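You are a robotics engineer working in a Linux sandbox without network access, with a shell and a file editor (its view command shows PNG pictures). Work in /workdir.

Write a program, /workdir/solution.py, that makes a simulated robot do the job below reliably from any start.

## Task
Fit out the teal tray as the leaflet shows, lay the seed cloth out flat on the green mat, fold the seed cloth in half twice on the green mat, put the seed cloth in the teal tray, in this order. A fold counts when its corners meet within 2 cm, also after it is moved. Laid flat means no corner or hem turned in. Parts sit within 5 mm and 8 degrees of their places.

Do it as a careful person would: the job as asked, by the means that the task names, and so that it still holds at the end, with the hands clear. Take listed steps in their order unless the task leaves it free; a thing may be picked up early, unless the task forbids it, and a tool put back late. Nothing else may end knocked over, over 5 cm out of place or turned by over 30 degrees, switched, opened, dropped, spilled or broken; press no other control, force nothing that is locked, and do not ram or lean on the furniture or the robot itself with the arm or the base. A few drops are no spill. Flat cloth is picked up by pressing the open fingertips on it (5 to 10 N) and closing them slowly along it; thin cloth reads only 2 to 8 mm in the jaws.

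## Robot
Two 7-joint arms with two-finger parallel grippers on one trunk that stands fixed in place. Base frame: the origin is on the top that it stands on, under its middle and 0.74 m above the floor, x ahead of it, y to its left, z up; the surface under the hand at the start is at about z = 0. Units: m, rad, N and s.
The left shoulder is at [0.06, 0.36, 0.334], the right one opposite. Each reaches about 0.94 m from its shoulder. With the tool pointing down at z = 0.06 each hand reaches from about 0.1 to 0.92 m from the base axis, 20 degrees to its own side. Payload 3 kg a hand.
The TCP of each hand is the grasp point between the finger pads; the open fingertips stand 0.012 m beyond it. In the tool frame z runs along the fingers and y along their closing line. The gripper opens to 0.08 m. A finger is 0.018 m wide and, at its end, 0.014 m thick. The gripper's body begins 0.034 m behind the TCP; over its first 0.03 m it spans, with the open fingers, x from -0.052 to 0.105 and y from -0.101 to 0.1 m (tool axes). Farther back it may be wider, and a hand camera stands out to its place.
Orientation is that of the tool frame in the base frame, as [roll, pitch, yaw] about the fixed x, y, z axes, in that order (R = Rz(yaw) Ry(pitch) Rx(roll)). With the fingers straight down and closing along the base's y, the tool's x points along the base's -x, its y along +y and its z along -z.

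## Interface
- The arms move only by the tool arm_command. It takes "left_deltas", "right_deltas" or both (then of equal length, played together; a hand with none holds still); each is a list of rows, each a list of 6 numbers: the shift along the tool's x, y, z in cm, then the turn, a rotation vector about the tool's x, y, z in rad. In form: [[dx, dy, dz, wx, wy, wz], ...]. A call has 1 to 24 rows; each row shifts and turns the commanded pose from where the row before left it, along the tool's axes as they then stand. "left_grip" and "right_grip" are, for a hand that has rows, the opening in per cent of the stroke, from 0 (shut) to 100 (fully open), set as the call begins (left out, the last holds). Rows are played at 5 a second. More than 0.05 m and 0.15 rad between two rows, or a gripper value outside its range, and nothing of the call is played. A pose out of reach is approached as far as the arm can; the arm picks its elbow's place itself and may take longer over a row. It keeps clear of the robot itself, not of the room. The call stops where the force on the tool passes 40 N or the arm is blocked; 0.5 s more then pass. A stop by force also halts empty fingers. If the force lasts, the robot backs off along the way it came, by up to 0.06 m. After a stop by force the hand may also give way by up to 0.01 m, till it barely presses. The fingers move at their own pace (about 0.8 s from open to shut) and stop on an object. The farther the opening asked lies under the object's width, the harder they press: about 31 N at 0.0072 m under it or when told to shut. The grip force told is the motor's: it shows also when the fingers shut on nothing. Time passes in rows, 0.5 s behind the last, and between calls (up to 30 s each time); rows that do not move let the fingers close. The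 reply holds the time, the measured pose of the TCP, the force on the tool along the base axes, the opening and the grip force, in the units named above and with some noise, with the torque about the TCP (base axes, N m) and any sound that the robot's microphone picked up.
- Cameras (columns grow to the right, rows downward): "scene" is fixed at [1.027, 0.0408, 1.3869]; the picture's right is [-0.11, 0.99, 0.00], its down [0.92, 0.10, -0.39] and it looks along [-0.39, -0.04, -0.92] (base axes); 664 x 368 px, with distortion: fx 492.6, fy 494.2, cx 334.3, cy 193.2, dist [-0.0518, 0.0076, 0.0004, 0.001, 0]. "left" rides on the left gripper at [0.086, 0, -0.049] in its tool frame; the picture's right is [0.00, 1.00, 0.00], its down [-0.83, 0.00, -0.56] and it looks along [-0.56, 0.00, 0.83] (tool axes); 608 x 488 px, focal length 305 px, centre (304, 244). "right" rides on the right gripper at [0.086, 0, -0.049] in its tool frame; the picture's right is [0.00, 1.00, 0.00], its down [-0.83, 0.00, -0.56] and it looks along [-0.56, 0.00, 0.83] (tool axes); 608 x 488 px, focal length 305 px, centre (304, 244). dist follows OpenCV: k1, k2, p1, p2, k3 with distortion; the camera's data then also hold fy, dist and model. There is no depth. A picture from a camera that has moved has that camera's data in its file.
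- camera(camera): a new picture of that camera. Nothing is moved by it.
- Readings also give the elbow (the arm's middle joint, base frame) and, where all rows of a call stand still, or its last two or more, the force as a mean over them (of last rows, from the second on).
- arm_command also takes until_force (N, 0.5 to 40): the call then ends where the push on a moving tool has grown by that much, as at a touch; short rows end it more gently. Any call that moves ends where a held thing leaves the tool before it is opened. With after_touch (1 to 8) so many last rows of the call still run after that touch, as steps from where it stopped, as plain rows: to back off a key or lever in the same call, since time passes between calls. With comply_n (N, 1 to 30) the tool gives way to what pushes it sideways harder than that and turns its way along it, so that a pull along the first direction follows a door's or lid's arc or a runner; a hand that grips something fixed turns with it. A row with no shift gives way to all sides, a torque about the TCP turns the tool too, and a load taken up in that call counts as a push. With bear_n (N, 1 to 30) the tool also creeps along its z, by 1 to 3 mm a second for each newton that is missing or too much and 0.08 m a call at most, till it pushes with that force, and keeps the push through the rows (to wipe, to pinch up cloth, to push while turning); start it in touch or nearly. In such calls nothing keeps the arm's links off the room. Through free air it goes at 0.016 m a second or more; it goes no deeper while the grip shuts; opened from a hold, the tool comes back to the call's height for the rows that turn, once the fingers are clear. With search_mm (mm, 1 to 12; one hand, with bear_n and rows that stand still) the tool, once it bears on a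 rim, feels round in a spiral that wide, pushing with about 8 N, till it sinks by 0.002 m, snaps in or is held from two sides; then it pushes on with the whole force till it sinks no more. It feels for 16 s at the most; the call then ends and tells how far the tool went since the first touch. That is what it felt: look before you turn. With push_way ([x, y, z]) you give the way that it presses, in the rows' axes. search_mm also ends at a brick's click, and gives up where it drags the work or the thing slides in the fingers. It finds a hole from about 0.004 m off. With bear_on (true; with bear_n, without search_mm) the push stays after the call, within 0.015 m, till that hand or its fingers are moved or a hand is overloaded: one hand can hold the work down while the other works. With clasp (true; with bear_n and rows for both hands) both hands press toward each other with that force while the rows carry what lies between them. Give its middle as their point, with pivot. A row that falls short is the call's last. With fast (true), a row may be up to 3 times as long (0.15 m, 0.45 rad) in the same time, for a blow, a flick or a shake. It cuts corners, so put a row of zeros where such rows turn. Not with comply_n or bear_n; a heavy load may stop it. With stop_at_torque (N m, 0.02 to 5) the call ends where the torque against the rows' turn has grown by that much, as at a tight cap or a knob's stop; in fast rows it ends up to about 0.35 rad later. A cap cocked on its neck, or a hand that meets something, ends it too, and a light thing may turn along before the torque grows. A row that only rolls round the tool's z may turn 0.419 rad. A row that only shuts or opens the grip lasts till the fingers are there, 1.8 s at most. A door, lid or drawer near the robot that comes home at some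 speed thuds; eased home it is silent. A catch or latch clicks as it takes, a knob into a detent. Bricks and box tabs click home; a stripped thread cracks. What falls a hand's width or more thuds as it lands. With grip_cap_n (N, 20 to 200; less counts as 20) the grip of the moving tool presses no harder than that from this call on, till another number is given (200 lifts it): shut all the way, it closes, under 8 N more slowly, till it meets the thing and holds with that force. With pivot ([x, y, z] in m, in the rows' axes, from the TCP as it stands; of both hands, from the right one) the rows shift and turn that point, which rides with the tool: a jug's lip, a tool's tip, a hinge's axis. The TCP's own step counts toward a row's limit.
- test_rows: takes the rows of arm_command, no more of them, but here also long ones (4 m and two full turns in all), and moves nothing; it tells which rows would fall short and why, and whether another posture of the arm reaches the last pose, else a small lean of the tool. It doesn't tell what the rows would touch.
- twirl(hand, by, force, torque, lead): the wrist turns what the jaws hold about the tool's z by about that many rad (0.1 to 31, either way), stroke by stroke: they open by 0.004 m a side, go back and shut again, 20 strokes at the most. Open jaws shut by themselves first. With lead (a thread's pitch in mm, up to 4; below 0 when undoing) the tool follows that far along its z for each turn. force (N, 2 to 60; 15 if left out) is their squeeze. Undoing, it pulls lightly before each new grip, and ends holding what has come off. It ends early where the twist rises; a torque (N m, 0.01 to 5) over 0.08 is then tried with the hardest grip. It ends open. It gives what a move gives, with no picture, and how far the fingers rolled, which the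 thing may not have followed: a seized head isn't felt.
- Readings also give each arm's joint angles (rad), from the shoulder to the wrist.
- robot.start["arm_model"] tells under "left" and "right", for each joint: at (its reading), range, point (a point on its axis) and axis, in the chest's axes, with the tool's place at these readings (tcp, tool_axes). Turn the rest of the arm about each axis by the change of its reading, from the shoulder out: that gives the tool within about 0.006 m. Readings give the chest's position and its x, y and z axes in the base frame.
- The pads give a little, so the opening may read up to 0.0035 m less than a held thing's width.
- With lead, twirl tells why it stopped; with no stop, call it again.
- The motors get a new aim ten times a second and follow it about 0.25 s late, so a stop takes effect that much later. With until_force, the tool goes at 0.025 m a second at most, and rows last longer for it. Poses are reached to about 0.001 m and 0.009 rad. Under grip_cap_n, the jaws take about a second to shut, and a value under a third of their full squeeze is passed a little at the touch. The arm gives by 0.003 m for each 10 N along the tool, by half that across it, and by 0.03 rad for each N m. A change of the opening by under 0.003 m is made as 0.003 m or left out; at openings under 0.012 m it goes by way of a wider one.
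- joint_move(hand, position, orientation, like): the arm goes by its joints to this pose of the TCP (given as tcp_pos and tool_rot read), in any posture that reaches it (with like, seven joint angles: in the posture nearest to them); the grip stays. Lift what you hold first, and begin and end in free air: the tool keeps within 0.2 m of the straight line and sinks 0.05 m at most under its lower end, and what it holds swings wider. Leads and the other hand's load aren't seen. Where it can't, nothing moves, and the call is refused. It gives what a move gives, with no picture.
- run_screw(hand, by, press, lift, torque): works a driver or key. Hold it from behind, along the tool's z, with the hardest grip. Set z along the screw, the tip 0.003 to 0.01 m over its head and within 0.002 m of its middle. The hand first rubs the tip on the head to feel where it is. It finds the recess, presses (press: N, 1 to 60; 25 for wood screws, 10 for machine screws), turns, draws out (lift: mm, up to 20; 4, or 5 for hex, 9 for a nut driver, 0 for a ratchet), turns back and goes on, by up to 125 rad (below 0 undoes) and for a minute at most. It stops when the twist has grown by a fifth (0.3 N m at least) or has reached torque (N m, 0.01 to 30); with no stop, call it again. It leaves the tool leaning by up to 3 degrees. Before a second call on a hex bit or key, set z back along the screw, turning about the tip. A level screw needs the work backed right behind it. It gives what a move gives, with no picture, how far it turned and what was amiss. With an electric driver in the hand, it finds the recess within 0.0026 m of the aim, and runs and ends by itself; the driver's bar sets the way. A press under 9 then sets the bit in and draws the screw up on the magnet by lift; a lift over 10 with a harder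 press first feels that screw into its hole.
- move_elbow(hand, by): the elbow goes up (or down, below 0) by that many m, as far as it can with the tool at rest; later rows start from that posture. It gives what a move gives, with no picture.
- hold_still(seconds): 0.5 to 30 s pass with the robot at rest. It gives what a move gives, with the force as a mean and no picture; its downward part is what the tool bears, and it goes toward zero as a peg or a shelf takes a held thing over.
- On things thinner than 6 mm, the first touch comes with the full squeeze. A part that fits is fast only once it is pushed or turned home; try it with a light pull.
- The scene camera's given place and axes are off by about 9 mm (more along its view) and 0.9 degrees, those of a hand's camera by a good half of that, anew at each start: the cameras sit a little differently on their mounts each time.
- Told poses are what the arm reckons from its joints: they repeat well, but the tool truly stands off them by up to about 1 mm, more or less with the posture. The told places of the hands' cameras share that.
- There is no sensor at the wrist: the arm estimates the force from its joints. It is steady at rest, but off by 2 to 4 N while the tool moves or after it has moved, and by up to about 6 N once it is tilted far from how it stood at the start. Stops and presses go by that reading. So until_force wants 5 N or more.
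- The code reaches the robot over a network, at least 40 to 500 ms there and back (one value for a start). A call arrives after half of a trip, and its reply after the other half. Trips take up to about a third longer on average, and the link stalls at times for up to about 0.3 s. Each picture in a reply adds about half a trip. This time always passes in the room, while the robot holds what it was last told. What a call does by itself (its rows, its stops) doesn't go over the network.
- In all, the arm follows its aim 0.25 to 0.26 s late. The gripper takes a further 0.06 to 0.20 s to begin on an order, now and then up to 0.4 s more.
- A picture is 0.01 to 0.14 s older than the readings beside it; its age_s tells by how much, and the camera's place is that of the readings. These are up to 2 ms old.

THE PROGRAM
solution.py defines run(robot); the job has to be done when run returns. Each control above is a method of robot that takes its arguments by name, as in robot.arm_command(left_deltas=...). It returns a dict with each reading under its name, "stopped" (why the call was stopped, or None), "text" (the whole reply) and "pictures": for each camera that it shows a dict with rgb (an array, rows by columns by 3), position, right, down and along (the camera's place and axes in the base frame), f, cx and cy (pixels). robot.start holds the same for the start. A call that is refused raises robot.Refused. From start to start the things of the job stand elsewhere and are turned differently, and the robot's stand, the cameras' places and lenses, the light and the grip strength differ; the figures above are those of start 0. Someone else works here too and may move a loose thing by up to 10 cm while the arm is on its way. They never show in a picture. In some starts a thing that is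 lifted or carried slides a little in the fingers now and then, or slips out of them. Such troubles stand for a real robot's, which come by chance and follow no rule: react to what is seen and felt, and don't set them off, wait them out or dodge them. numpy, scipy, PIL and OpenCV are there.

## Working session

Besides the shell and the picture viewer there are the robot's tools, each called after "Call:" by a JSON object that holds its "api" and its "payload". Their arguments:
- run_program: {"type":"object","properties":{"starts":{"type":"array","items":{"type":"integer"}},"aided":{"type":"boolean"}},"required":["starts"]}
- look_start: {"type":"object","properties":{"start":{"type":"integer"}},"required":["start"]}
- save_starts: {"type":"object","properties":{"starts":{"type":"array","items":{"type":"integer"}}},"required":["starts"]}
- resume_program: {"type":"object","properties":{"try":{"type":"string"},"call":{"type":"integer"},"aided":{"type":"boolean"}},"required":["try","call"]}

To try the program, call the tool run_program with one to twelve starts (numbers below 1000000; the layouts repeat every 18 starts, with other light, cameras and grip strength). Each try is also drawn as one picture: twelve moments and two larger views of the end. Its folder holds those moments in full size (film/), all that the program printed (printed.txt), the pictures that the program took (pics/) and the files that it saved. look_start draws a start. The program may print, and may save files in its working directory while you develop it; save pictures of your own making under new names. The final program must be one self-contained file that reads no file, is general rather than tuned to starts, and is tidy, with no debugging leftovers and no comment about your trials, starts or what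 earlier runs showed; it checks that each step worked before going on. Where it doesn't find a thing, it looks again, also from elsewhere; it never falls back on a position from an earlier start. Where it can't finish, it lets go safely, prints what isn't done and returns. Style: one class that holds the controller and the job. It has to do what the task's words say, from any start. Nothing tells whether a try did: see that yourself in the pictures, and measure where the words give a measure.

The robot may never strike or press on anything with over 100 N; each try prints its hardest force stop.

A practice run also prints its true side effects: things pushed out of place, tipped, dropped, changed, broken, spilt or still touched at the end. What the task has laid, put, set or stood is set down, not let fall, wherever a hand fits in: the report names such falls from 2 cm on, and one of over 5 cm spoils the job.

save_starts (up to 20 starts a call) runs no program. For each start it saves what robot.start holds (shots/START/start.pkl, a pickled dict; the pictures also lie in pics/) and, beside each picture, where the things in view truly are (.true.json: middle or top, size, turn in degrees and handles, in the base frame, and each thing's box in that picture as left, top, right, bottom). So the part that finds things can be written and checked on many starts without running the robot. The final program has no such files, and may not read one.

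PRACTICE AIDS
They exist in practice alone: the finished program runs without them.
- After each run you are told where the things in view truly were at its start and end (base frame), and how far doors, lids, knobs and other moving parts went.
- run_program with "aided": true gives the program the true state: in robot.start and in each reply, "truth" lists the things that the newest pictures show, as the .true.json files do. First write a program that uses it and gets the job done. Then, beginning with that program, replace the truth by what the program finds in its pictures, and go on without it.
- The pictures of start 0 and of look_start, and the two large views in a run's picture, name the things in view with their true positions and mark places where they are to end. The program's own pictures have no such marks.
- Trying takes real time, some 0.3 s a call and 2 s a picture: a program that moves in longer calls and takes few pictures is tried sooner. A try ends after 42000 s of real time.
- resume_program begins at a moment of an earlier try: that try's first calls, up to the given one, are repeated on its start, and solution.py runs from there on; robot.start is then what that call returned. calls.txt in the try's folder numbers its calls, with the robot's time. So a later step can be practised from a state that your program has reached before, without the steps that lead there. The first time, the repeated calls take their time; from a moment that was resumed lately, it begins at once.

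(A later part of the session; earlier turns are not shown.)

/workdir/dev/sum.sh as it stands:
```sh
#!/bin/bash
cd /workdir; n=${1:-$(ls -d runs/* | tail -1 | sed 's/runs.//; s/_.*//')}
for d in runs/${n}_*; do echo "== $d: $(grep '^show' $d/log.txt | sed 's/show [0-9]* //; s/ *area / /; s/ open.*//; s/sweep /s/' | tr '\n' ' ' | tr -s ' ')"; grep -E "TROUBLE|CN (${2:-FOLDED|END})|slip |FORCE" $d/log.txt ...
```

Call:
{"api": "run_program", "payload": {"starts": [0,2,3,4,5,8,9,10,11,13,14,17], "aided": true}}

```text
start 0: the program ran to its end; ended at 256 s after 158 calls; force stops 0; side effects: none; picture: runs/054_start0/film.png
truly, at the start (base frame, m): teal tray middle [0.513, 0.325, 0.016], turned 94.0 degrees; bamboo lath middle [0.463, -0.451, 0.012], turned 130.0 degrees; bamboo lath middle [0.539, -0.345, 0.022], turned 89.0 degrees; bamboo lath middle [0.54, -0.291, 0.022], turned 89.0 degrees; bamboo lath middle [0.484, -0.207, 0.01], turned -92.0 degrees; seed cloth middle [0.461, -0.041, 0.025], its own corners [[0.562, -0.03, 0.008], [0.491, -0.025, 0.001], [0.372, -0.034, 0.001], [0.482, -0.079, 0.03]], 14% lying open; green mat top [0.51, 0.005, 0.0], turned 90.0 degrees; teal tray top [0.519, 0.325, 0.016], turned 94.0 degrees; parts board middle [0.51, -0.318, 0.014], turned 89.0 degrees; leaflet middle [0.202, 0.034, 0.133], turned 77.0 degrees
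truly, at the end (base frame, m): teal tray middle [0.513, 0.325, 0.016], turned 94.0 degrees; bamboo lath middle [0.463, -0.451, 0.012], turned 130.0 degrees; bamboo lath middle [0.539, -0.345, 0.022], turned 89.0 degrees; bamboo lath middle [0.54, -0.291, 0.022], turned 89.0 degrees; bamboo lath middle [0.484, -0.207, 0.01], turned -92.0 degrees; white seed label middle [0.371, -0.285, 0.049], turned 89.0 degrees; seed cloth middle [0.514, 0.003, 0.003], its own corners [[0.584, 0.158, 0.001], [0.596, -0.135, 0.004], [0.597, -0.14, 0.001], [0.59, 0.151, 0.001]], 47% lying open; green mat top [0.51, 0.005, 0.0], turned 90.0 degrees; teal tray top [0.519, 0.325, 0.016], turned 94.0 degrees; parts board middle [0.51, -0.318, 0.014], turned 89.0 degrees; leaflet middle [0.202, 0.034, 0.133], turned 77.0 degrees

start 2: the program ran to its end; ended at 388 s after 199 calls; force stops 1, the hardest at 52 N; side effects: none; picture: runs/054_start2/film.png
truly, at the start (base frame, m): teal tray middle [0.536, 0.38, 0.016], turned 88.0 degrees; bamboo lath middle [0.459, -0.391, 0.006], turned -82.0 degrees; bamboo lath middle [0.56, -0.287, 0.022], turned 90.0 degrees; bamboo lath middle [0.56, -0.233, 0.022], turned 90.0 degrees; bamboo lath middle [0.537, -0.169, 0.022], turned -90.0 degrees; white seed label middle [0.391, -0.23, 0.049], turned 90.0 degrees; seed cloth middle [0.506, 0.066, 0.024], its own corners [[0.611, 0.073, 0.005], [0.519, 0.092, 0.001], [0.425, 0.088, 0.001], [0.503, 0.024, 0.001]], 16% lying open; green mat top [0.51, 0.055, 0.0], turned 90.0 degrees; teal tray top [0.542, 0.38, 0.016], turned 88.0 degrees; parts board middle [0.53, -0.26, 0.014], turned 90.0 degrees
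truly, at the end (base frame, m): teal tray middle [0.536, 0.38, 0.016], turned 88.0 degrees; bamboo lath middle [0.459, -0.391, 0.006], turned -82.0 degrees; bamboo lath middle [0.56, -0.287, 0.022], turned 90.0 degrees; bamboo lath middle [0.56, -0.233, 0.022], turned 90.0 degrees; bamboo lath middle [0.537, -0.169, 0.022], turned -90.0 degrees; white seed label middle [0.391, -0.23, 0.049], turned 90.0 degrees; seed cloth middle [0.525, 0.058, 0.004], its own corners [[0.61, -0.072, 0.001], [0.597, 0.205, 0.001], [0.596, 0.206, 0.01], [0.608, -0.081, 0.005]], 48% lying open; green mat top [0.51, 0.055, 0.0], turned 90.0 degrees; teal tray top [0.542, 0.38, 0.016], turned 88.0 degrees; parts board middle [0.53, -0.26, 0.014], turned 90.0 degrees; leaflet middle [0.208, 0.024, 0.133], turned 82.0 degrees

start 3: the program ran to its end; ended at 428 s after 252 calls; force stops 0; side effects: none; picture: runs/054_start3/film.png
truly, at the start (base frame, m): teal tray middle [0.552, 0.326, 0.016], turned 78.0 degrees; bamboo lath middle [0.406, -0.376, 0.018], turned 65.0 degrees; bamboo lath middle [0.549, -0.34, 0.022], turned 79.0 degrees; bamboo lath middle [0.559, -0.287, 0.022], turned 79.0 degrees; bamboo lath middle [0.586, -0.208, 0.015], turned -88.0 degrees; white seed label middle [0.393, -0.252, 0.049], turned 79.0 degrees; seed cloth middle [0.453, -0.013, 0.026], its own corners [[0.55, 0.013, 0.021], [0.487, 0.009, 0.001], [0.355, -0.012, 0.001], [0.481, -0.047, 0.016]], 15% lying open; green mat top [0.51, 0.005, 0.0], turned 90.0 degrees; teal tray top [0.559, 0.324, 0.016], turned 78.0 degrees; parts board middle [0.524, -0.308, 0.014], turned 79.0 degrees
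truly, at the end (base frame, m): teal tray middle [0.552, 0.326, 0.016], turned 78.0 degrees; bamboo lath middle [0.406, -0.376, 0.018], turned 65.0 degrees; bamboo lath middle [0.549, -0.34, 0.022], turned 79.0 degrees; bamboo lath middle [0.559, -0.287, 0.022], turned 79.0 degrees; bamboo lath middle [0.586, -0.208, 0.015], turned -88.0 degrees; white seed label middle [0.393, -0.252, 0.049], turned 79.0 degrees; seed cloth middle [0.523, 0.012, 0.005], its own corners [[0.581, 0.162, 0.005], [0.584, 0.16, 0.001], [0.634, -0.103, 0.001], [0.613, -0.11, 0.004]], 47% lying open; green mat top [0.51, 0.005, 0.0], turned 90.0 degrees; teal tray top [0.559, 0.324, 0.016], turned 78.0 degrees; parts board middle [0.524, -0.308, 0.014], turned 79.0 degrees; leaflet middle [0.197, 0.028, 0.133], turned 91.0 degrees

start 4: the program ran to its end; ended at 276 s after 128 calls; force stops 0; side effects: none; picture: runs/054_start4/film.png
truly, at the start (base frame, m): teal tray middle [0.522, 0.372, 0.016], turned 94.0 degrees; bamboo lath middle [0.356, -0.233, 0.006], turned 4.0 degrees; bamboo lath middle [0.56, -0.287, 0.022], turned 90.0 degrees; bamboo lath middle [0.56, -0.233, 0.022], turned 90.0 degrees; bamboo lath middle [0.577, -0.146, 0.012], turned 175.0 degrees; white seed label middle [0.391, -0.23, 0.049], turned 90.0 degrees; seed cloth middle [0.447, 0.104, 0.026], its own corners [[0.55, 0.122, 0.013], [0.466, 0.117, 0.001], [0.357, 0.12, 0.001], [0.464, 0.063, 0.04]], 15% lying open; green mat top [0.51, 0.055, 0.0], turned 90.0 degrees; teal tray top [0.528, 0.372, 0.016], turned 94.0 degrees; parts board middle [0.53, -0.26, 0.014], turned 90.0 degrees
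truly, at the end (base frame, m): teal tray middle [0.522, 0.372, 0.016], turned 94.0 degrees; bamboo lath middle [0.356, -0.233, 0.006], turned 4.0 degrees; bamboo lath middle [0.56, -0.287, 0.022], turned 90.0 degrees; bamboo lath middle [0.56, -0.233, 0.022], turned 90.0 degrees; bamboo lath middle [0.577, -0.146, 0.012], turned 90.0 degrees; white seed label middle [0.391, -0.23, 0.049], turned 90.0 degrees; seed cloth middle [0.534, 0.059, 0.002], its own corners [[0.384, -0.091, 0.006], [0.689, -0.099, 0.002], [0.691, 0.217, 0.001], [0.381, 0.204, 0.019]], 97% lying open; green mat top [0.51, 0.055, 0.0], turned 90.0 degrees; teal tray top [0.528, 0.372, 0.016], turned 94.0 degrees; leaflet middle [0.176, 0.078, 0.133], turned 85.0 degrees; parts board middle [0.53, -0.26, 0.014], turned 90.0 degrees
the cloth would not lie flat

start 5: the program ran to its end; ended at 290 s after 179 calls; force stops 0; side effects: none; picture: runs/054_start5/film.png
truly, at the start (base frame, m): teal tray middle [0.509, 0.225, 0.016], turned 83.0 degrees; bamboo lath middle [0.424, -0.535, 0.011], turned 61.0 degrees; bamboo lath middle [0.519, -0.441, 0.022], turned 84.0 degrees; bamboo lath middle [0.525, -0.387, 0.022], turned 84.0 degrees; bamboo lath middle [0.422, -0.312, 0.019], turned -98.0 degrees; white seed label middle [0.357, -0.366, 0.049], turned 84.0 degrees; seed cloth middle [0.474, -0.092, 0.021], its own corners [[0.575, -0.084, 0.012], [0.502, -0.07, 0.001], [0.387, -0.08, 0.001], [0.489, -0.13, 0.001]], 17% lying open; green mat top [0.51, -0.095, 0.0], turned 90.0 degrees; teal tray top [0.515, 0.224, 0.016], turned 83.0 degrees; parts board middle [0.492, -0.411, 0.014], turned 84.0 degrees
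truly, at the end (base frame, m): teal tray middle [0.509, 0.225, 0.016], turned 83.0 degrees; bamboo lath middle [0.424, -0.535, 0.011], turned 61.0 degrees; bamboo lath middle [0.519, -0.441, 0.022], turned 84.0 degrees; bamboo lath middle [0.525, -0.387, 0.022], turned 84.0 degrees; bamboo lath middle [0.422, -0.312, 0.019], turned -98.0 degrees; white seed label middle [0.357, -0.366, 0.049], turned 84.0 degrees; seed cloth middle [0.531, -0.085, 0.003], its own corners [[0.606, 0.067, 0.01], [0.607, 0.063, 0.008], [0.61, -0.233, 0.004], [0.608, -0.238, 0.001]], 50% lying open; green mat top [0.51, -0.095, 0.0], turned 90.0 degrees; teal tray top [0.515, 0.224, 0.016], turned 83.0 degrees; parts board middle [0.492, -0.411, 0.014], turned 84.0 degrees; leaflet middle [0.183, -0.076, 0.133], turned 94.0 degrees

start 8: the program ran to its end; ended at 340 s after 173 calls; force stops 0; side effects: none; picture: runs/054_start8/film.png
truly, at the start (base frame, m): teal tray middle [0.53, 0.331, 0.016], turned 84.0 degrees; bamboo lath middle [0.58, -0.466, 0.016], turned 148.0 degrees; bamboo lath middle [0.547, -0.345, 0.022], turned 94.0 degrees; bamboo lath middle [0.543, -0.291, 0.022], turned 94.0 degrees; bamboo lath middle [0.599, -0.211, 0.016], turned 101.0 degrees; white seed label middle [0.374, -0.3, 0.049], turned 94.0 degrees; seed cloth middle [0.433, 0.049, 0.026], its own corners [[0.541, 0.042, 0.011], [0.457, 0.052, 0.002], [0.346, 0.091, 0.001], [0.447, 0.005, 0.024]], 15% lying open; green mat top [0.51, 0.005, 0.0], turned 90.0 degrees; teal tray top [0.537, 0.33, 0.016], turned 84.0 degrees; parts board middle [0.515, -0.32, 0.014], turned 94.0 degrees; leaflet middle [0.196, -0.021, 0.133], turned 81.0 degrees
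truly, at the end (base frame, m): teal tray middle [0.53, 0.331, 0.016], turned 84.0 degrees; bamboo lath middle [0.58, -0.466, 0.016], turned 148.0 degrees; bamboo lath middle [0.547, -0.345, 0.022], turned 94.0 degrees; bamboo lath middle [0.543, -0.291, 0.022], turned 94.0 degrees; bamboo lath middle [0.597, -0.205, 0.011], turned 95.0 degrees; white seed label middle [0.374, -0.3, 0.049], turned 94.0 degrees; seed cloth middle [0.522, -0.015, 0.003], its own corners [[0.409, -0.154, 0.012], [0.66, -0.18, 0.01], [0.687, 0.132, 0.001], [0.394, 0.151, 0.017]], 92% lying open; green mat top [0.51, 0.005, 0.0], turned 90.0 degrees; teal tray top [0.537, 0.33, 0.016], turned 84.0 degrees; leaflet middle [0.196, -0.021, 0.133], turned 81.0 degrees; parts board middle [0.515, -0.32, 0.014], turned 94.0 degrees
the cloth would not lie flat

start 9: the program ran to its end; ended at 200 s after 115 calls; force stops 0; side effects: none; picture: runs/054_start9/film.png
truly, at the start (base frame, m): teal tray middle [0.514, 0.329, 0.016], turned 95.0 degrees; bamboo lath middle [0.581, -0.47, 0.011], turned -138.0 degrees; bamboo lath middle [0.539, -0.342, 0.022], turned 90.0 degrees; bamboo lath middle [0.539, -0.288, 0.022], turned 90.0 degrees; bamboo lath middle [0.509, -0.213, 0.016], turned 76.0 degrees; white seed label middle [0.37, -0.286, 0.049], turned 90.0 degrees; seed cloth middle [0.452, -0.017, 0.021], its own corners [[0.558, -0.043, 0.018], [0.473, -0.025, 0.001], [0.359, -0.014, 0.001], [0.484, -0.042, 0.034]], 17% lying open; green mat top [0.51, 0.005, 0.0], turned 90.0 degrees; teal tray top [0.521, 0.33, 0.016], turned 95.0 degrees; parts board middle [0.509, -0.315, 0.014], turned 90.0 degrees; leaflet middle [0.163, -0.013, 0.133], turned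 91.0 degrees
truly, at the end (base frame, m): teal tray middle [0.514, 0.329, 0.016], turned 95.0 degrees; bamboo lath middle [0.581, -0.47, 0.011], turned -138.0 degrees; bamboo lath middle [0.539, -0.342, 0.022], turned 90.0 degrees; bamboo lath middle [0.539, -0.288, 0.022], turned 90.0 degrees; bamboo lath middle [0.509, -0.213, 0.016], turned 76.0 degrees; white seed label middle [0.37, -0.286, 0.049], turned 90.0 degrees; seed cloth middle [0.532, 0.005, 0.002], its own corners [[0.378, -0.152, 0.006], [0.377, 0.161, 0.013], [0.683, 0.162, 0.001], [0.691, -0.151, 0.001]], 98% lying open; green mat top [0.51, 0.005, 0.0], turned 90.0 degrees; teal tray top [0.521, 0.33, 0.016], turned 95.0 degrees; parts board middle [0.509, -0.315, 0.014], turned 90.0 degrees; leaflet middle [0.163, -0.013, 0.133], turned 91.0 degrees
the cloth would not lie flat

start 10: the program ran to its end; ended at 337 s after 182 calls; force stops 0; side effects: none; picture: runs/054_start10/film.png
truly, at the start (base frame, m): teal tray middle [0.533, 0.38, 0.016], turned 90.0 degrees; bamboo lath middle [0.497, -0.38, 0.006], turned -90.0 degrees; bamboo lath middle [0.56, -0.287, 0.022], turned 90.0 degrees; bamboo lath middle [0.56, -0.233, 0.022], turned 90.0 degrees; bamboo lath middle [0.326, -0.303, 0.006], turned -13.0 degrees; white seed label middle [0.391, -0.23, 0.049], turned 90.0 degrees; seed cloth middle [0.478, 0.079, 0.027], its own corners [[0.579, 0.058, 0.011], [0.503, 0.089, 0.001], [0.398, 0.093, 0.001], [0.481, 0.034, 0.029]], 14% lying open; teal tray top [0.54, 0.38, 0.016], turned 90.0 degrees; parts board middle [0.53, -0.26, 0.014], turned 90.0 degrees
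truly, at the end (base frame, m): teal tray middle [0.533, 0.38, 0.016], turned 90.0 degrees; bamboo lath middle [0.497, -0.38, 0.006], turned -90.0 degrees; bamboo lath middle [0.56, -0.287, 0.022], turned 90.0 degrees; bamboo lath middle [0.56, -0.233, 0.022], turned 90.0 degrees; bamboo lath middle [0.326, -0.303, 0.006], turned -13.0 degrees; white seed label middle [0.391, -0.23, 0.049], turned 90.0 degrees; seed cloth middle [0.522, 0.061, 0.004], its own corners [[0.616, 0.204, 0.005], [0.617, 0.196, 0.004], [0.574, -0.104, 0.009], [0.581, -0.091, 0.001]], 49% lying open; green mat top [0.51, 0.055, 0.0], turned 90.0 degrees; teal tray top [0.54, 0.38, 0.016], turned 90.0 degrees; parts board middle [0.53, -0.26, 0.014], turned 90.0 degrees; leaflet middle [0.183, 0.067, 0.133], turned 87.0 degrees

start 11: the program ran to its end; ended at 377 s after 211 calls; force stops 1, the hardest at 80 N; side effects: none; picture: runs/054_start11/film.png
truly, at the start (base frame, m): teal tray middle [0.529, 0.371, 0.016], turned 83.0 degrees; bamboo lath middle [0.586, -0.407, 0.006], turned -100.0 degrees; bamboo lath middle [0.56, -0.287, 0.022], turned 90.0 degrees; bamboo lath middle [0.56, -0.233, 0.022], turned 90.0 degrees; bamboo lath middle [0.56, -0.179, 0.022], turned 90.0 degrees; white seed label middle [0.391, -0.23, 0.049], turned 90.0 degrees; seed cloth middle [0.515, 0.068, 0.025], its own corners [[0.613, 0.069, 0.009], [0.547, 0.085, 0.001], [0.436, 0.126, 0.001], [0.526, 0.015, 0.001]], 16% lying open; green mat top [0.51, 0.055, 0.0], turned 90.0 degrees; teal tray top [0.536, 0.371, 0.016], turned 83.0 degrees; parts board middle [0.53, -0.26, 0.014], turned 90.0 degrees
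truly, at the end (base frame, m): teal tray middle [0.529, 0.371, 0.016], turned 83.0 degrees; bamboo lath middle [0.586, -0.407, 0.006], turned -100.0 degrees; bamboo lath middle [0.56, -0.287, 0.022], turned 90.0 degrees; bamboo lath middle [0.56, -0.233, 0.022], turned 90.0 degrees; bamboo lath middle [0.56, -0.179, 0.022], turned 90.0 degrees; white seed label middle [0.391, -0.23, 0.049], turned 90.0 degrees; seed cloth middle [0.527, 0.062, 0.005], its own corners [[0.644, -0.049, 0.004], [0.566, 0.227, 0.001], [0.581, 0.214, 0.001], [0.615, -0.081, 0.007]], 48% lying open; green mat top [0.51, 0.055, 0.0], turned 90.0 degrees; teal tray top [0.536, 0.371, 0.016], turned 83.0 degrees; parts board middle [0.53, -0.26, 0.014], turned 90.0 degrees; leaflet middle [0.196, 0.027, 0.133], turned 100.0 degrees

start 13: the program ran to its end; ended at 318 s after 193 calls; force stops 0; side effects: none; picture: runs/054_start13/film.png
truly, at the start (base frame, m): teal tray middle [0.535, 0.322, 0.016], turned 94.0 degrees; bamboo lath middle [0.502, -0.472, 0.01], turned -58.0 degrees; bamboo lath middle [0.55, -0.338, 0.022], turned 80.0 degrees; bamboo lath middle [0.56, -0.284, 0.022], turned 80.0 degrees; bamboo lath middle [0.569, -0.231, 0.022], turned 80.0 degrees; white seed label middle [0.394, -0.251, 0.049], turned 80.0 degrees; seed cloth middle [0.49, -0.059, 0.021], its own corners [[0.587, -0.042, 0.018], [0.52, -0.035, 0.001], [0.401, -0.048, 0.001], [0.523, -0.089, 0.001]], 16% lying open; green mat top [0.51, 0.005, 0.0], turned 90.0 degrees; teal tray top [0.542, 0.322, 0.016], turned 94.0 degrees; parts board middle [0.525, -0.306, 0.014], turned 80.0 degrees; leaflet middle [0.202, 0.021, 0.133], turned 93.0 degrees
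truly, at the end (base frame, m): teal tray middle [0.535, 0.322, 0.016], turned 94.0 degrees; bamboo lath middle [0.502, -0.472, 0.01], turned -58.0 degrees; bamboo lath middle [0.55, -0.338, 0.022], turned 80.0 degrees; bamboo lath middle [0.56, -0.284, 0.022], turned 80.0 degrees; bamboo lath middle [0.569, -0.231, 0.022], turned 80.0 degrees; white seed label middle [0.394, -0.251, 0.049], turned 80.0 degrees; seed cloth middle [0.524, 0.003, 0.004], its own corners [[0.606, 0.156, 0.004], [0.592, -0.148, 0.001], [0.59, -0.152, 0.002], [0.605, 0.149, 0.005]], 47% lying open; green mat top [0.51, 0.005, 0.0], turned 90.0 degrees; teal tray top [0.542, 0.322, 0.016], turned 94.0 degrees; parts board middle [0.525, -0.306, 0.014], turned 80.0 degrees; leaflet middle [0.202, 0.021, 0.133], turned 93.0 degrees

start 14: the program ran to its end; ended at 341 s after 199 calls; force stops 0; side effects: none; picture: runs/054_start14/film.png
truly, at the start (base frame, m): teal tray middle [0.507, 0.321, 0.016], turned 87.0 degrees; bamboo lath middle [0.511, -0.497, 0.011], turned 165.0 degrees; bamboo lath middle [0.546, -0.349, 0.022], turned 88.0 degrees; bamboo lath middle [0.548, -0.295, 0.022], turned 88.0 degrees; bamboo lath middle [0.549, -0.241, 0.022], turned 88.0 degrees; seed cloth middle [0.446, 0.018, 0.025], its own corners [[0.547, 0.01, 0.008], [0.459, 0.01, 0.001], [0.386, 0.028, 0.001], [0.476, -0.001, 0.039]], 16% lying open; green mat top [0.51, 0.005, 0.0], turned 90.0 degrees; teal tray top [0.514, 0.321, 0.016], turned 87.0 degrees; parts board middle [0.517, -0.321, 0.014], turned 88.0 degrees; leaflet middle [0.194, -0.019, 0.133], turned 93.0 degrees
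truly, at the end (base frame, m): teal tray middle [0.507, 0.321, 0.016], turned 87.0 degrees; bamboo lath middle [0.511, -0.497, 0.011], turned 165.0 degrees; bamboo lath middle [0.546, -0.349, 0.022], turned 88.0 degrees; bamboo lath middle [0.548, -0.295, 0.022], turned 88.0 degrees; bamboo lath middle [0.549, -0.241, 0.022], turned 88.0 degrees; white seed label middle [0.379, -0.286, 0.049], turned 88.0 degrees; seed cloth middle [0.523, -0.001, 0.004], its own corners [[0.602, -0.134, 0.002], [0.605, 0.137, 0.003], [0.605, 0.146, 0.001], [0.599, -0.146, 0.002]], 47% lying open; green mat top [0.51, 0.005, 0.0], turned 90.0 degrees; teal tray top [0.514, 0.321, 0.016], turned 87.0 degrees; parts board middle [0.517, -0.321, 0.014], turned 88.0 degrees; leaflet middle [0.194, -0.019, 0.133], turned 93.0 degrees

start 17: the program ran to its end; ended at 288 s after 173 calls; force stops 0; side effects: none; picture: runs/054_start17/film.png
truly, at the start (base frame, m): teal tray middle [0.522, 0.37, 0.016], turned 86.0 degrees; bamboo lath middle [0.461, -0.39, 0.012], turned -86.0 degrees; bamboo lath middle [0.539, -0.297, 0.022], turned 95.0 degrees; bamboo lath middle [0.535, -0.243, 0.022], turned 95.0 degrees; bamboo lath middle [0.529, -0.156, 0.006], turned -85.0 degrees; white seed label middle [0.366, -0.255, 0.049], turned 95.0 degrees; seed cloth middle [0.513, 0.03, 0.025], its own corners [[0.621, 0.017, 0.031], [0.548, 0.04, 0.001], [0.424, 0.037, 0.001], [0.541, 0.002, 0.033]], 15% lying open; green mat top [0.51, 0.055, 0.0], turned 90.0 degrees; teal tray top [0.529, 0.37, 0.016], turned 86.0 degrees; parts board middle [0.507, -0.273, 0.014], turned 95.0 degrees; leaflet middle [0.189, 0.063, 0.133], turned 84.0 degrees
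truly, at the end (base frame, m): teal tray middle [0.522, 0.37, 0.016], turned 86.0 degrees; bamboo lath middle [0.461, -0.39, 0.012], turned -86.0 degrees; bamboo lath middle [0.539, -0.297, 0.022], turned 95.0 degrees; bamboo lath middle [0.535, -0.243, 0.022], turned 95.0 degrees; bamboo lath middle [0.529, -0.156, 0.006], turned -85.0 degrees; white seed label middle [0.366, -0.255, 0.049], turned 95.0 degrees; seed cloth middle [0.54, 0.068, 0.005], its own corners [[0.612, -0.082, 0.005], [0.605, -0.063, 0.004], [0.598, 0.223, 0.001], [0.634, 0.204, 0.001]], 48% lying open; green mat top [0.51, 0.055, 0.0], turned 90.0 degrees; teal tray top [0.529, 0.37, 0.016], turned 86.0 degrees; parts board middle [0.507, -0.273, 0.014], turned 95.0 degrees; leaflet middle [0.189, 0.063, 0.133], turned 84.0 degrees
```

```bash
cd /workdir; dev/sum.sh 054 'FOLDED|MISSED' | cut -c1-260; grep -H TRIAL runs/054_*/log.txt | sed 's/runs.054_start//; s/.log.txt:TRIAL//' | sort -k2,2 -s; grep -h -A3 FORCE runs/054_*/log.txt | cut -c1-180
```

```text
== runs/054_start0:  0.12 0.30 0.81 FLAT 0.97 fold 0.97 
   CN FOLDED [[613,166,2],[614,-145,3],[614,-154,1],[613,163,1]] pairs 3 9 all 320 0.009
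== runs/054_start10:  0.11 0.23 0.43 0.72 FLAT 0.98 fold 0.98 fold 0.91 
   CN MISSED [[375,200,14],[681,202,1],[665,-112,4],[408,-103,17]] pairs 257 305 all 426 0.025
   CN FOLDED [[614,212,3],[615,199,7],[590,-115,3],[602,-100,1]] pairs 14 19 all 328 0.015
== runs/054_start11:  0.13 0.31 s0.83 s0.84 s0.84 s0.84 0.84 FLAT 1.00 fold 1.00 fold 0.89 
   CN MISSED [[418,-100,18],[402,213,16],[656,239,4],[688,-73,5]] pairs 256 272 all 414 0.018
   CN FOLDED [[631,-84,1],[576,227,1],[593,222,4],[596,-92,7]] pairs 18 36 all 320 0.02
FORCE {} time: 369.2 | left_tcp_pos: [0.4629, 0.4358, 0.3005] | left_tool_rot: [-3.138, 0.001, 1.565] | left_force: [-0.5, -1.6, 0.5] | left_torque: [
== runs/054_start13:  0.13 0.30 0.34 0.49 s0.88 s0.97 FLAT 0.97 fold 0.97 
   CN FOLDED [[614,170,3],[616,-146,1],[617,-154,1],[614,160,5]] pairs 8 10 all 324 0.01
== runs/054_start14:  0.14 0.24 s0.92 s0.92 s0.95 0.94 FLAT 1.01 fold 1.01 fold 0.92 
   CN MISSED [[682,-151,1],[673,162,1],[398,168,12],[394,-146,17]] pairs 275 288 all 427 0.017
   CN FOLDED [[614,-148,2],[597,167,3],[598,172,1],[615,-146,1]] pairs 2 5 all 320 0.01
== runs/054_start17:  0.13 0.37 0.38 0.91 FLAT 1.00 fold 1.00 
   CN FOLDED [[609,-115,10],[616,-90,7],[599,223,1],[632,200,1]] pairs 26 40 all 338 0.017
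== runs/054_start2:  0.14 0.26 0.28 0.29 0.41 0.68 FLAT 0.99 fold 0.99 
   CN FOLDED [[616,-104,1],[614,211,1],[614,212,11],[613,-101,11]] pairs 10 11 all 316 0.011
FORCE {} time: 308.9 | left_tcp_pos: [0.5823, 0.1549, 0.0144] | left_tool_rot: [-3.113, 0.0, 1.58] | left_force: [1.2, -0.8, 3.2] | left_torque: [0.0,
== runs/054_start3:  0.12 0.40 0.32 0.41 s0.93 s0.92 s0.93 s0.94 s0.94 0.94 FLAT 0.98 fold 0.98 fold 0.87 
   CN MISSED [[671,192,3],[425,165,15],[431,-147,4],[713,-116,1]] pairs 248 284 all 415 0.019
   CN FOLDED [[598,170,8],[597,167,1],[625,-146,1],[599,-147,4]] pairs 8 26 all 317 0.021
== runs/054_start4:  0.12 0.32 0.32 0.31 0.65 0.83 0.49 0.73 
 186.7 slip      l [541 202 379] F[-2  0 -1] w0.0 g21 | r [541 -92 380] F[ 2 -1  0] w2.4 g37 | stopped in row 2 (left hand): the force on the tool cha
TROUBLE the cloth would not lie flat
== runs/054_start5:  0.15 0.38 0.72 s0.96 s0.97 FLAT 0.98 fold 0.98 
   CN FOLDED [[612,66,6],[615,65,7],[616,-250,3],[615,-250,1]] pairs 2 3 all 316 0.012
== runs/054_start8:  0.11 0.38 0.38 0.56 0.56 0.30 0.81 s0.94 s0.96 s0.95 s0.96 0.89 
TROUBLE the cloth would not lie flat
== runs/054_start9:  0.15 0.39 0.39 0.39 0.38 0.30 0.52 0.51 
TROUBLE the cloth would not lie flat
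0 v0 l yaw 0.0 z 13.5 14.5 roll -1.4/-1.2 w 3.4 3.2 g30
10 v0 l yaw -1.7 z 13.5 13.9 roll -1.7/-1.2 w 5.1 5.1 g28
11 v0 r yaw 1.7 z 13.9 14.9 roll 1.2/1.2 w 2.4 2.4 g20
13 v0 l yaw -1.6 z 14.0 14.1 roll -1.1/-1.2 w 4.7 4.6 g39
14 v0 r yaw 0.0 z 13.5 14.4 roll 1.6/1.2 w 2.5 2.5 g32
17 v0 l yaw -1.6 z 13.9 15.1 roll -1.1/-1.2 w 2.0 2.0 g26
2 v0 l yaw -0.0 z 13.7 14.1 roll -1.4/-1.2 w 2.8 2.5 g33
3 v0 r yaw 1.8 z 13.6 14.3 roll 1.2/1.2 w 2.9 2.6 g29
5 v0 l yaw -1.6 z 13.7 14.1 roll -1.1/-1.2 w 3.2 3.2 g41
0 v1 r yaw -0.0 z 13.9 13.9 roll 2.7/3.0 w 3.2 3.2 g31
10 v1 r yaw 1.4 z 14.0 14.4 roll 2.3/3.0 w 3.1 3.1 g28
11 v1 l yaw -1.4 z 14.1 15.8 roll -2.5/-3.0 w 7.8 3.3 g20
13 v1 r yaw 1.5 z 14.3 14.1 roll 2.6/3.0 w 8.2 7.7 g30
14 v1 l yaw -1.5 z 14.6 14.4 roll -2.8/-3.0 w 6.8 6.8 g19
17 v1 r yaw 1.5 z 13.9 15.4 roll 3.1/3.0 w 6.4 2.2 g6
2 v1 r yaw -0.0 z 13.9 14.3 roll 2.6/3.0 w 4.2 4.2 g33
3 v1 l yaw 0.1 z 13.9 17.7 roll -2.8/-3.0 w 4.4 2.6 g28
5 v1 r yaw 1.6 z 14.6 14.7 roll 2.5/3.0 w 5.6 5.6 g41
0 v2 l yaw -1.6 z 13.5 13.9 roll -1.5/-1.2 w 5.0 4.8 g31
10 v2 l yaw -0.0 z 13.4 14.1 roll -1.6/-1.2 w 4.8 2.6 g28
11 v2 r yaw 1.8 z 13.5 14.1 roll 1.6/1.2 w 3.3 3.3 g20
13 v2 l yaw 0.0 z 13.1 14.2 roll -1.7/-1.2 w 6.2 6.0 g30
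14 v2 r yaw 1.6 z 13.4 14.0 roll 1.5/1.2 w 3.4 3.4 g33
17 v2 l yaw -1.7 z 13.5 13.8 roll -1.7/-1.2 w 3.1 3.1 g26
2 v2 l yaw -1.6 z 13.6 14.3 roll -1.6/-1.2 w 3.6 3.4 g33
3 v2 r yaw -0.0 z 13.4 14.0 roll 1.6/1.2 w 3.1 2.9 g28
5 v2 l yaw -1.6 z 13.1 13.7 roll -1.1/-1.2 w 5.2 4.8 g42
0 v3 r yaw 1.6 z 13.3 13.8 roll 1.6/1.6 w 4.2 4.1 g31
10 v3 r yaw -0.2 z 13.9 14.7 roll 1.8/1.6 w 9.7 8.8 g25
11 v3 l yaw 0.1 z 13.6 14.3 roll -1.7/-1.6 w 4.8 4.5 g20
13 v3 r yaw -0.0 z 14.4 14.3 roll 1.8/1.6 w 3.6 3.5 g12
14 v3 l yaw -1.6 z 14.0 14.2 roll -1.7/-1.6 w 6.1 5.0 g33
17 v3 r yaw 1.5 z 12.8 13.6 roll 1.9/1.6 w 4.0 3.7 g4
2 v3 r yaw 1.7 z 13.8 14.0 roll 1.8/1.6 w 6.2 3.9 g5
3 v3 l yaw -1.5 z 14.0 14.6 roll -1.4/-1.6 w 3.1 3.1 g28
5 v3 r yaw 1.6 z 14.5 14.5 roll 1.7/1.6 w 7.2 7.2 g13
0 v4 l yaw -1.6 z 13.7 14.3 roll -1.6/-1.6 w 7.0 6.4 g10
10 v4 l yaw -1.7 z 13.2 14.0 roll -1.5/-1.6 w 4.2 3.7 g26
11 v4 r yaw 0.1 z 13.4 14.0 roll 1.6/1.6 w 12.6 12.6 g20
13 v4 l yaw -1.6 z 13.6 14.2 roll -1.7/-1.6 w 6.2 6.2 g21
14 v4 r yaw 1.6 z 13.6 14.1 roll 1.7/1.6 w 4.1 3.8 g4
17 v4 l yaw -0.0 z 15.4 14.2 roll -1.3/-1.6 w 2.4 2.4 g26
2 v4 l yaw -1.5 z 13.4 14.2 roll -1.6/-1.6 w 8.4 3.1 g33
3 v4 r yaw 1.8 z 13.3 13.8 roll 1.6/1.6 w 3.1 3.1 g27
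5 v4 l yaw 0.0 z 13.4 14.1 roll -1.5/-1.6 w 4.8 2.4 g41
0 v5 r yaw 1.6 z 13.0 13.6 roll 1.4/1.3 w 3.9 3.8 g10
10 v5 r yaw 1.5 z 13.8 14.5 roll 1.3/1.3 w 3.3 3.1 g28
11 v5 l yaw -1.5 z 13.8 14.3 roll -1.4/-1.3 w 4.8 3.9 g3
13 v5 r yaw 1.6 z 13.6 14.1 roll 1.3/1.3 w 3.2 3.2 g39
14 v5 l yaw 0.1 z 14.1 14.4 roll -1.4/-1.3 w 4.0 3.8 g12
17 v5 r yaw -0.1 z 12.9 13.3 roll 1.9/1.3 w 5.9 3.1 g26
2 v5 r yaw 1.7 z 13.6 14.5 roll 1.3/1.3 w 3.4 3.4 g33
3 v5 l yaw -1.4 z 13.4 13.9 roll -1.3/-1.3 w 4.4 4.4 g28
5 v5 r yaw -0.0 z 14.5 14.9 roll 1.7/1.3 w 7.2 3.2 g41
FORCE {} time: 369.2 | left_tcp_pos: [0.4629, 0.4358, 0.3005] | left_tool_rot: [-3.138, 0.001, 1.565] | left_force: [-0.5, -1.6, 0.5] | left_torque: [0.03, 0.06, 0.08] | left_gripp
 369.2 SHORT right [0.576 0.041 0.01  1.833 0.002 0.019] off 5 [ 0.35  0.85  0.34  1.72 -0.4   0.66 -0.93] [0.3222, -0.2363, 0.484] stopped in row 1 (right hand): the force on the 
--
FORCE {} time: 308.9 | left_tcp_pos: [0.5823, 0.1549, 0.0144] | left_tool_rot: [-3.113, 0.0, 1.58] | left_force: [1.2, -0.8, 3.2] | left_torque: [0.0, 0.46, -0.05] | left_gripper_w
 308.9 SHORT left [ 0.582  0.155  0.012 -1.562  0.    -0.025] off 3 [ 0.15  0.63  0.2   2.11 -0.26  0.45 -1.02] [0.307, 0.306, 0.541] stopped in row 1 (left hand): the force on the
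 324.7 pressed   l [460 435 300] F[ 0 -2  0] w80.1 g0 | r [610 -40  14] F[-2 -1  5] w44.2 g1 |  rt714
TRIAL v3 r yaw 1.7 z 13.8 14.0 roll 1.8/1.6 w 6.2 3.9 g5
```

```bash
cd /workdir && ls && ls src dev && wc -l src/* && cat src/a_head.py
```

```text
__pycache__
dev
pics
runs
shots
solution.py
src
start0
v
dev:
a1.py
a2.py
base.py
build.sh
cal006.pkl
dbg.py
ed.py
last.sh
mont.py
old
r_all.py
r_cloth.py
r_flat.py
r_parts.py
r_pinch.py
see.sh
sum.sh
t_cal.py
t_cl.py
t_edge.py
t_find.py
t_force.py
t_gap.py
t_hand.py
t_label.py
t_off.py
t_pair.py
t_parts.py
t_pass.py
t_pk.py
t_pk2.py
t_pk3.py
t_size.py
tools.py

src:
a_head.py
b_vision.py
c_parts_vision.py
d_cloth_vision.py
e_class.py
f_parts.py
g_cloth.py
h_job.py
  171 src/a_head.py
  167 src/b_vision.py
  160 src/c_parts_vision.py
  205 src/d_cloth_vision.py
  218 src/e_class.py
  333 src/f_parts.py
  398 src/g_cloth.py
   49 src/h_job.py
 1701 total
"""Fit out the sprouting tray, lay the seed cloth flat, fold it twice and put it in the tray."""
from contextlib import suppress
from itertools import combinations, product
from types import SimpleNamespace

import cv2
import numpy as np
from scipy.optimize import least_squares
from scipy.spatial.transform import Rotation

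HANDS = ("left", "right")
SIDE = {"left": 1.0, "right": -1.0}
OTHER = {"left": "right", "right": "left"}
UP = np.array([0.0, 0.0, 1.0])

# The hand, in its tool frame (m).
TIP = 0.012
STROKE = 0.08
CAMERA_MOUNT = np.array([0.086, 0.0, -0.049])
FLIP = np.diag([-1.0, 1.0, -1.0])
HAND_BOXES = (((-0.034, -0.101, -0.12), (0.034, 0.101, -0.034)),
              ((-0.052, -0.025, -0.12), (0.105, 0.025, -0.034)))
REACH = 0.79
SAFE_HEIGHT = 0.17
# Nearer to its shoulder than this, an arm is too stiff to press gently on the table.
STIFF_RANGE = 0.425

# The things of the job (m).
CLOTH = 0.313
LAYER = 0.0012
TRAY = np.array([0.229, 0.229, 0.031])
TRAY_FLOOR = 0.004
SLOTS = (0.078, 0.026, -0.026, -0.078)
POCKET = np.array([-0.1218, 0.0])
POCKET_FLOOR = 0.012
POCKET_THROAT = 0.0295
BOARD = np.array([0.3, 0.2, 0.008])
RIBS = (-0.04, 0.1)
HOLDER = np.array([-0.1395, 0.03])
LATH = np.array([0.218, 0.024, 0.012])
PLATE = np.array([0.002, 0.056, 0.032])
STAKE = np.array([0.002, 0.014, 0.05])
PLATE_HEIGHT = STAKE[2] + PLATE[2] / 2

# A pinch across a hem: how far inside it the inner fingertip stands, and the opening (m).
HEM_DEPTH = 0.034
HEM_OPENING = 0.044
# The same for a pinch across the spine of the folded cloth.
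SPINE_DEPTH = 0.06
SPINE_OPENING = 0.068
# How far inside a hem the shut fingers stand as they begin to smooth it out.
SWEEP_DEPTH = 0.085

# The second fold is gripped so far ahead of its hem's middle, and two layers read at least so thick (m).
FOLD_ASIDE = 0.01
TWO_LAYERS = 0.003

STEPS = ("fit out the tray", "lay the cloth flat", "fold the cloth twice", "put the cloth in the tray")
# How often a thing is tried: failures in a row, rounds of looking for laths, passes and
# sweeps in laying the cloth flat, and fresh starts with the cloth.
GIVE_UP = 4
ROUNDS = 16
PASSES = 24
SWEEPS = 6
FRESH_STARTS = 5

# The mat's colour as log(G/R), log(G/B); every picture is balanced to it.
MAT_CHROMA = np.array([0.27, 0.16])


# ---------------------------------------------------------------- geometry

def unit(v):
    v = np.asarray(v, float)
    return v / np.maximum(np.linalg.norm(v, axis=-1, keepdims=True), 1e-12)


def wrap(angle, period=2 * np.pi):
    return (angle + period / 2) % period - period / 2


def ramp(values, low, high):
    return np.clip((values - low) / (high - low), 0, 1)


def heading(v):
    return float(np.arctan2(v[1], v[0]))


def way(angle):
    return np.array([np.cos(angle), np.sin(angle)])


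def cross(a, b):
    return a[..., 0] * b[..., 1] - a[..., 1] * b[..., 0]


def at(xy, z):
    xy = np.asarray(xy, float)[..., :2]
    return np.concatenate([xy, np.broadcast_to(z, xy.shape[:-1])[..., None]], -1)


def turned(yaw, pitch=0.0, roll=0.0):
    return Rotation.from_euler("xyz", [roll, pitch, yaw]).as_matrix()


def pose(xy, z, yaw, pitch=0.0, roll=0.0):
    """A hand's pose: fingers down, the camera behind them as seen along yaw.

    Pitch swings the fingertips ahead and roll swings them to the left. Yaw is not wrapped.
    """
    return np.array([xy[0], xy[1], z, yaw, pitch, roll], float)


def leaning(xy, z, yaw, lean):
    """A pose whose fingertips are swung away from the robot, whatever its yaw."""
    return pose(xy, z, yaw, lean * np.cos(yaw), -lean * np.sin(yaw))


def tool_axes(p):
    return Rotation.from_euler("yxz", [-p[4], p[5], p[3]]).as_matrix() @ FLIP


def raised(p, by):
    return p + [0, 0, by, 0, 0, 0]


def shifted(p, by):
    return p + [by[0], by[1], 0, 0, 0, 0]


def left_of(v):
    return np.array([-v[1], v[0]])


def beside(place, offset, z):
    """The upright place at an offset in a thing's own level axes."""
    return pose(place[:2] + turned(place[3])[:2, :2] @ offset, z, place[3])


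def bringing(held, goal):
    """The hand's pose that has a thing at a goal, given the thing's place in the hand's upright axes."""
    p = pose(goal, goal[2], goal[3] - held[3], held[4] - goal[4], goal[5])
    p[:3] -= tool_axes(p) @ FLIP @ held[:3]
    return p


def camera_pose(xy, z, yaw, pitch=0.0, roll=0.0):
    """The pose that puts a hand's camera at a point."""
    p = pose(xy, z, yaw, pitch, roll)
    p[:3] -= tool_axes(p) @ CAMERA_MOUNT
    return p


def outline(corners, spacing, inset=0.0):
    """Points along a level polygon (anticlockwise), with their tangents and outward normals."""
    points, tangents = [], []
    for a, b in zip(corners, np.roll(corners, -1, 0)):
        length = np.linalg.norm(b - a)
        steps = np.linspace(inset, length - inset, spacing)[:, None]
        points.append(a + steps * unit(b - a))
        tangents.append(np.tile(unit(b - a), (spacing, 1)))
    tangents = np.vstack(tangents)
    return np.vstack(points), tangents, np.cross(tangents, UP)


def rectangle(centre, yaw, length, width, z=0.0):
    signs = np.array([[-1, -1], [1, -1], [1, 1], [-1, 1]])
    return at(np.asarray(centre)[:2] + (signs * [length / 2, width / 2]) @ turned(yaw)[:2, :2].T, z)
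```

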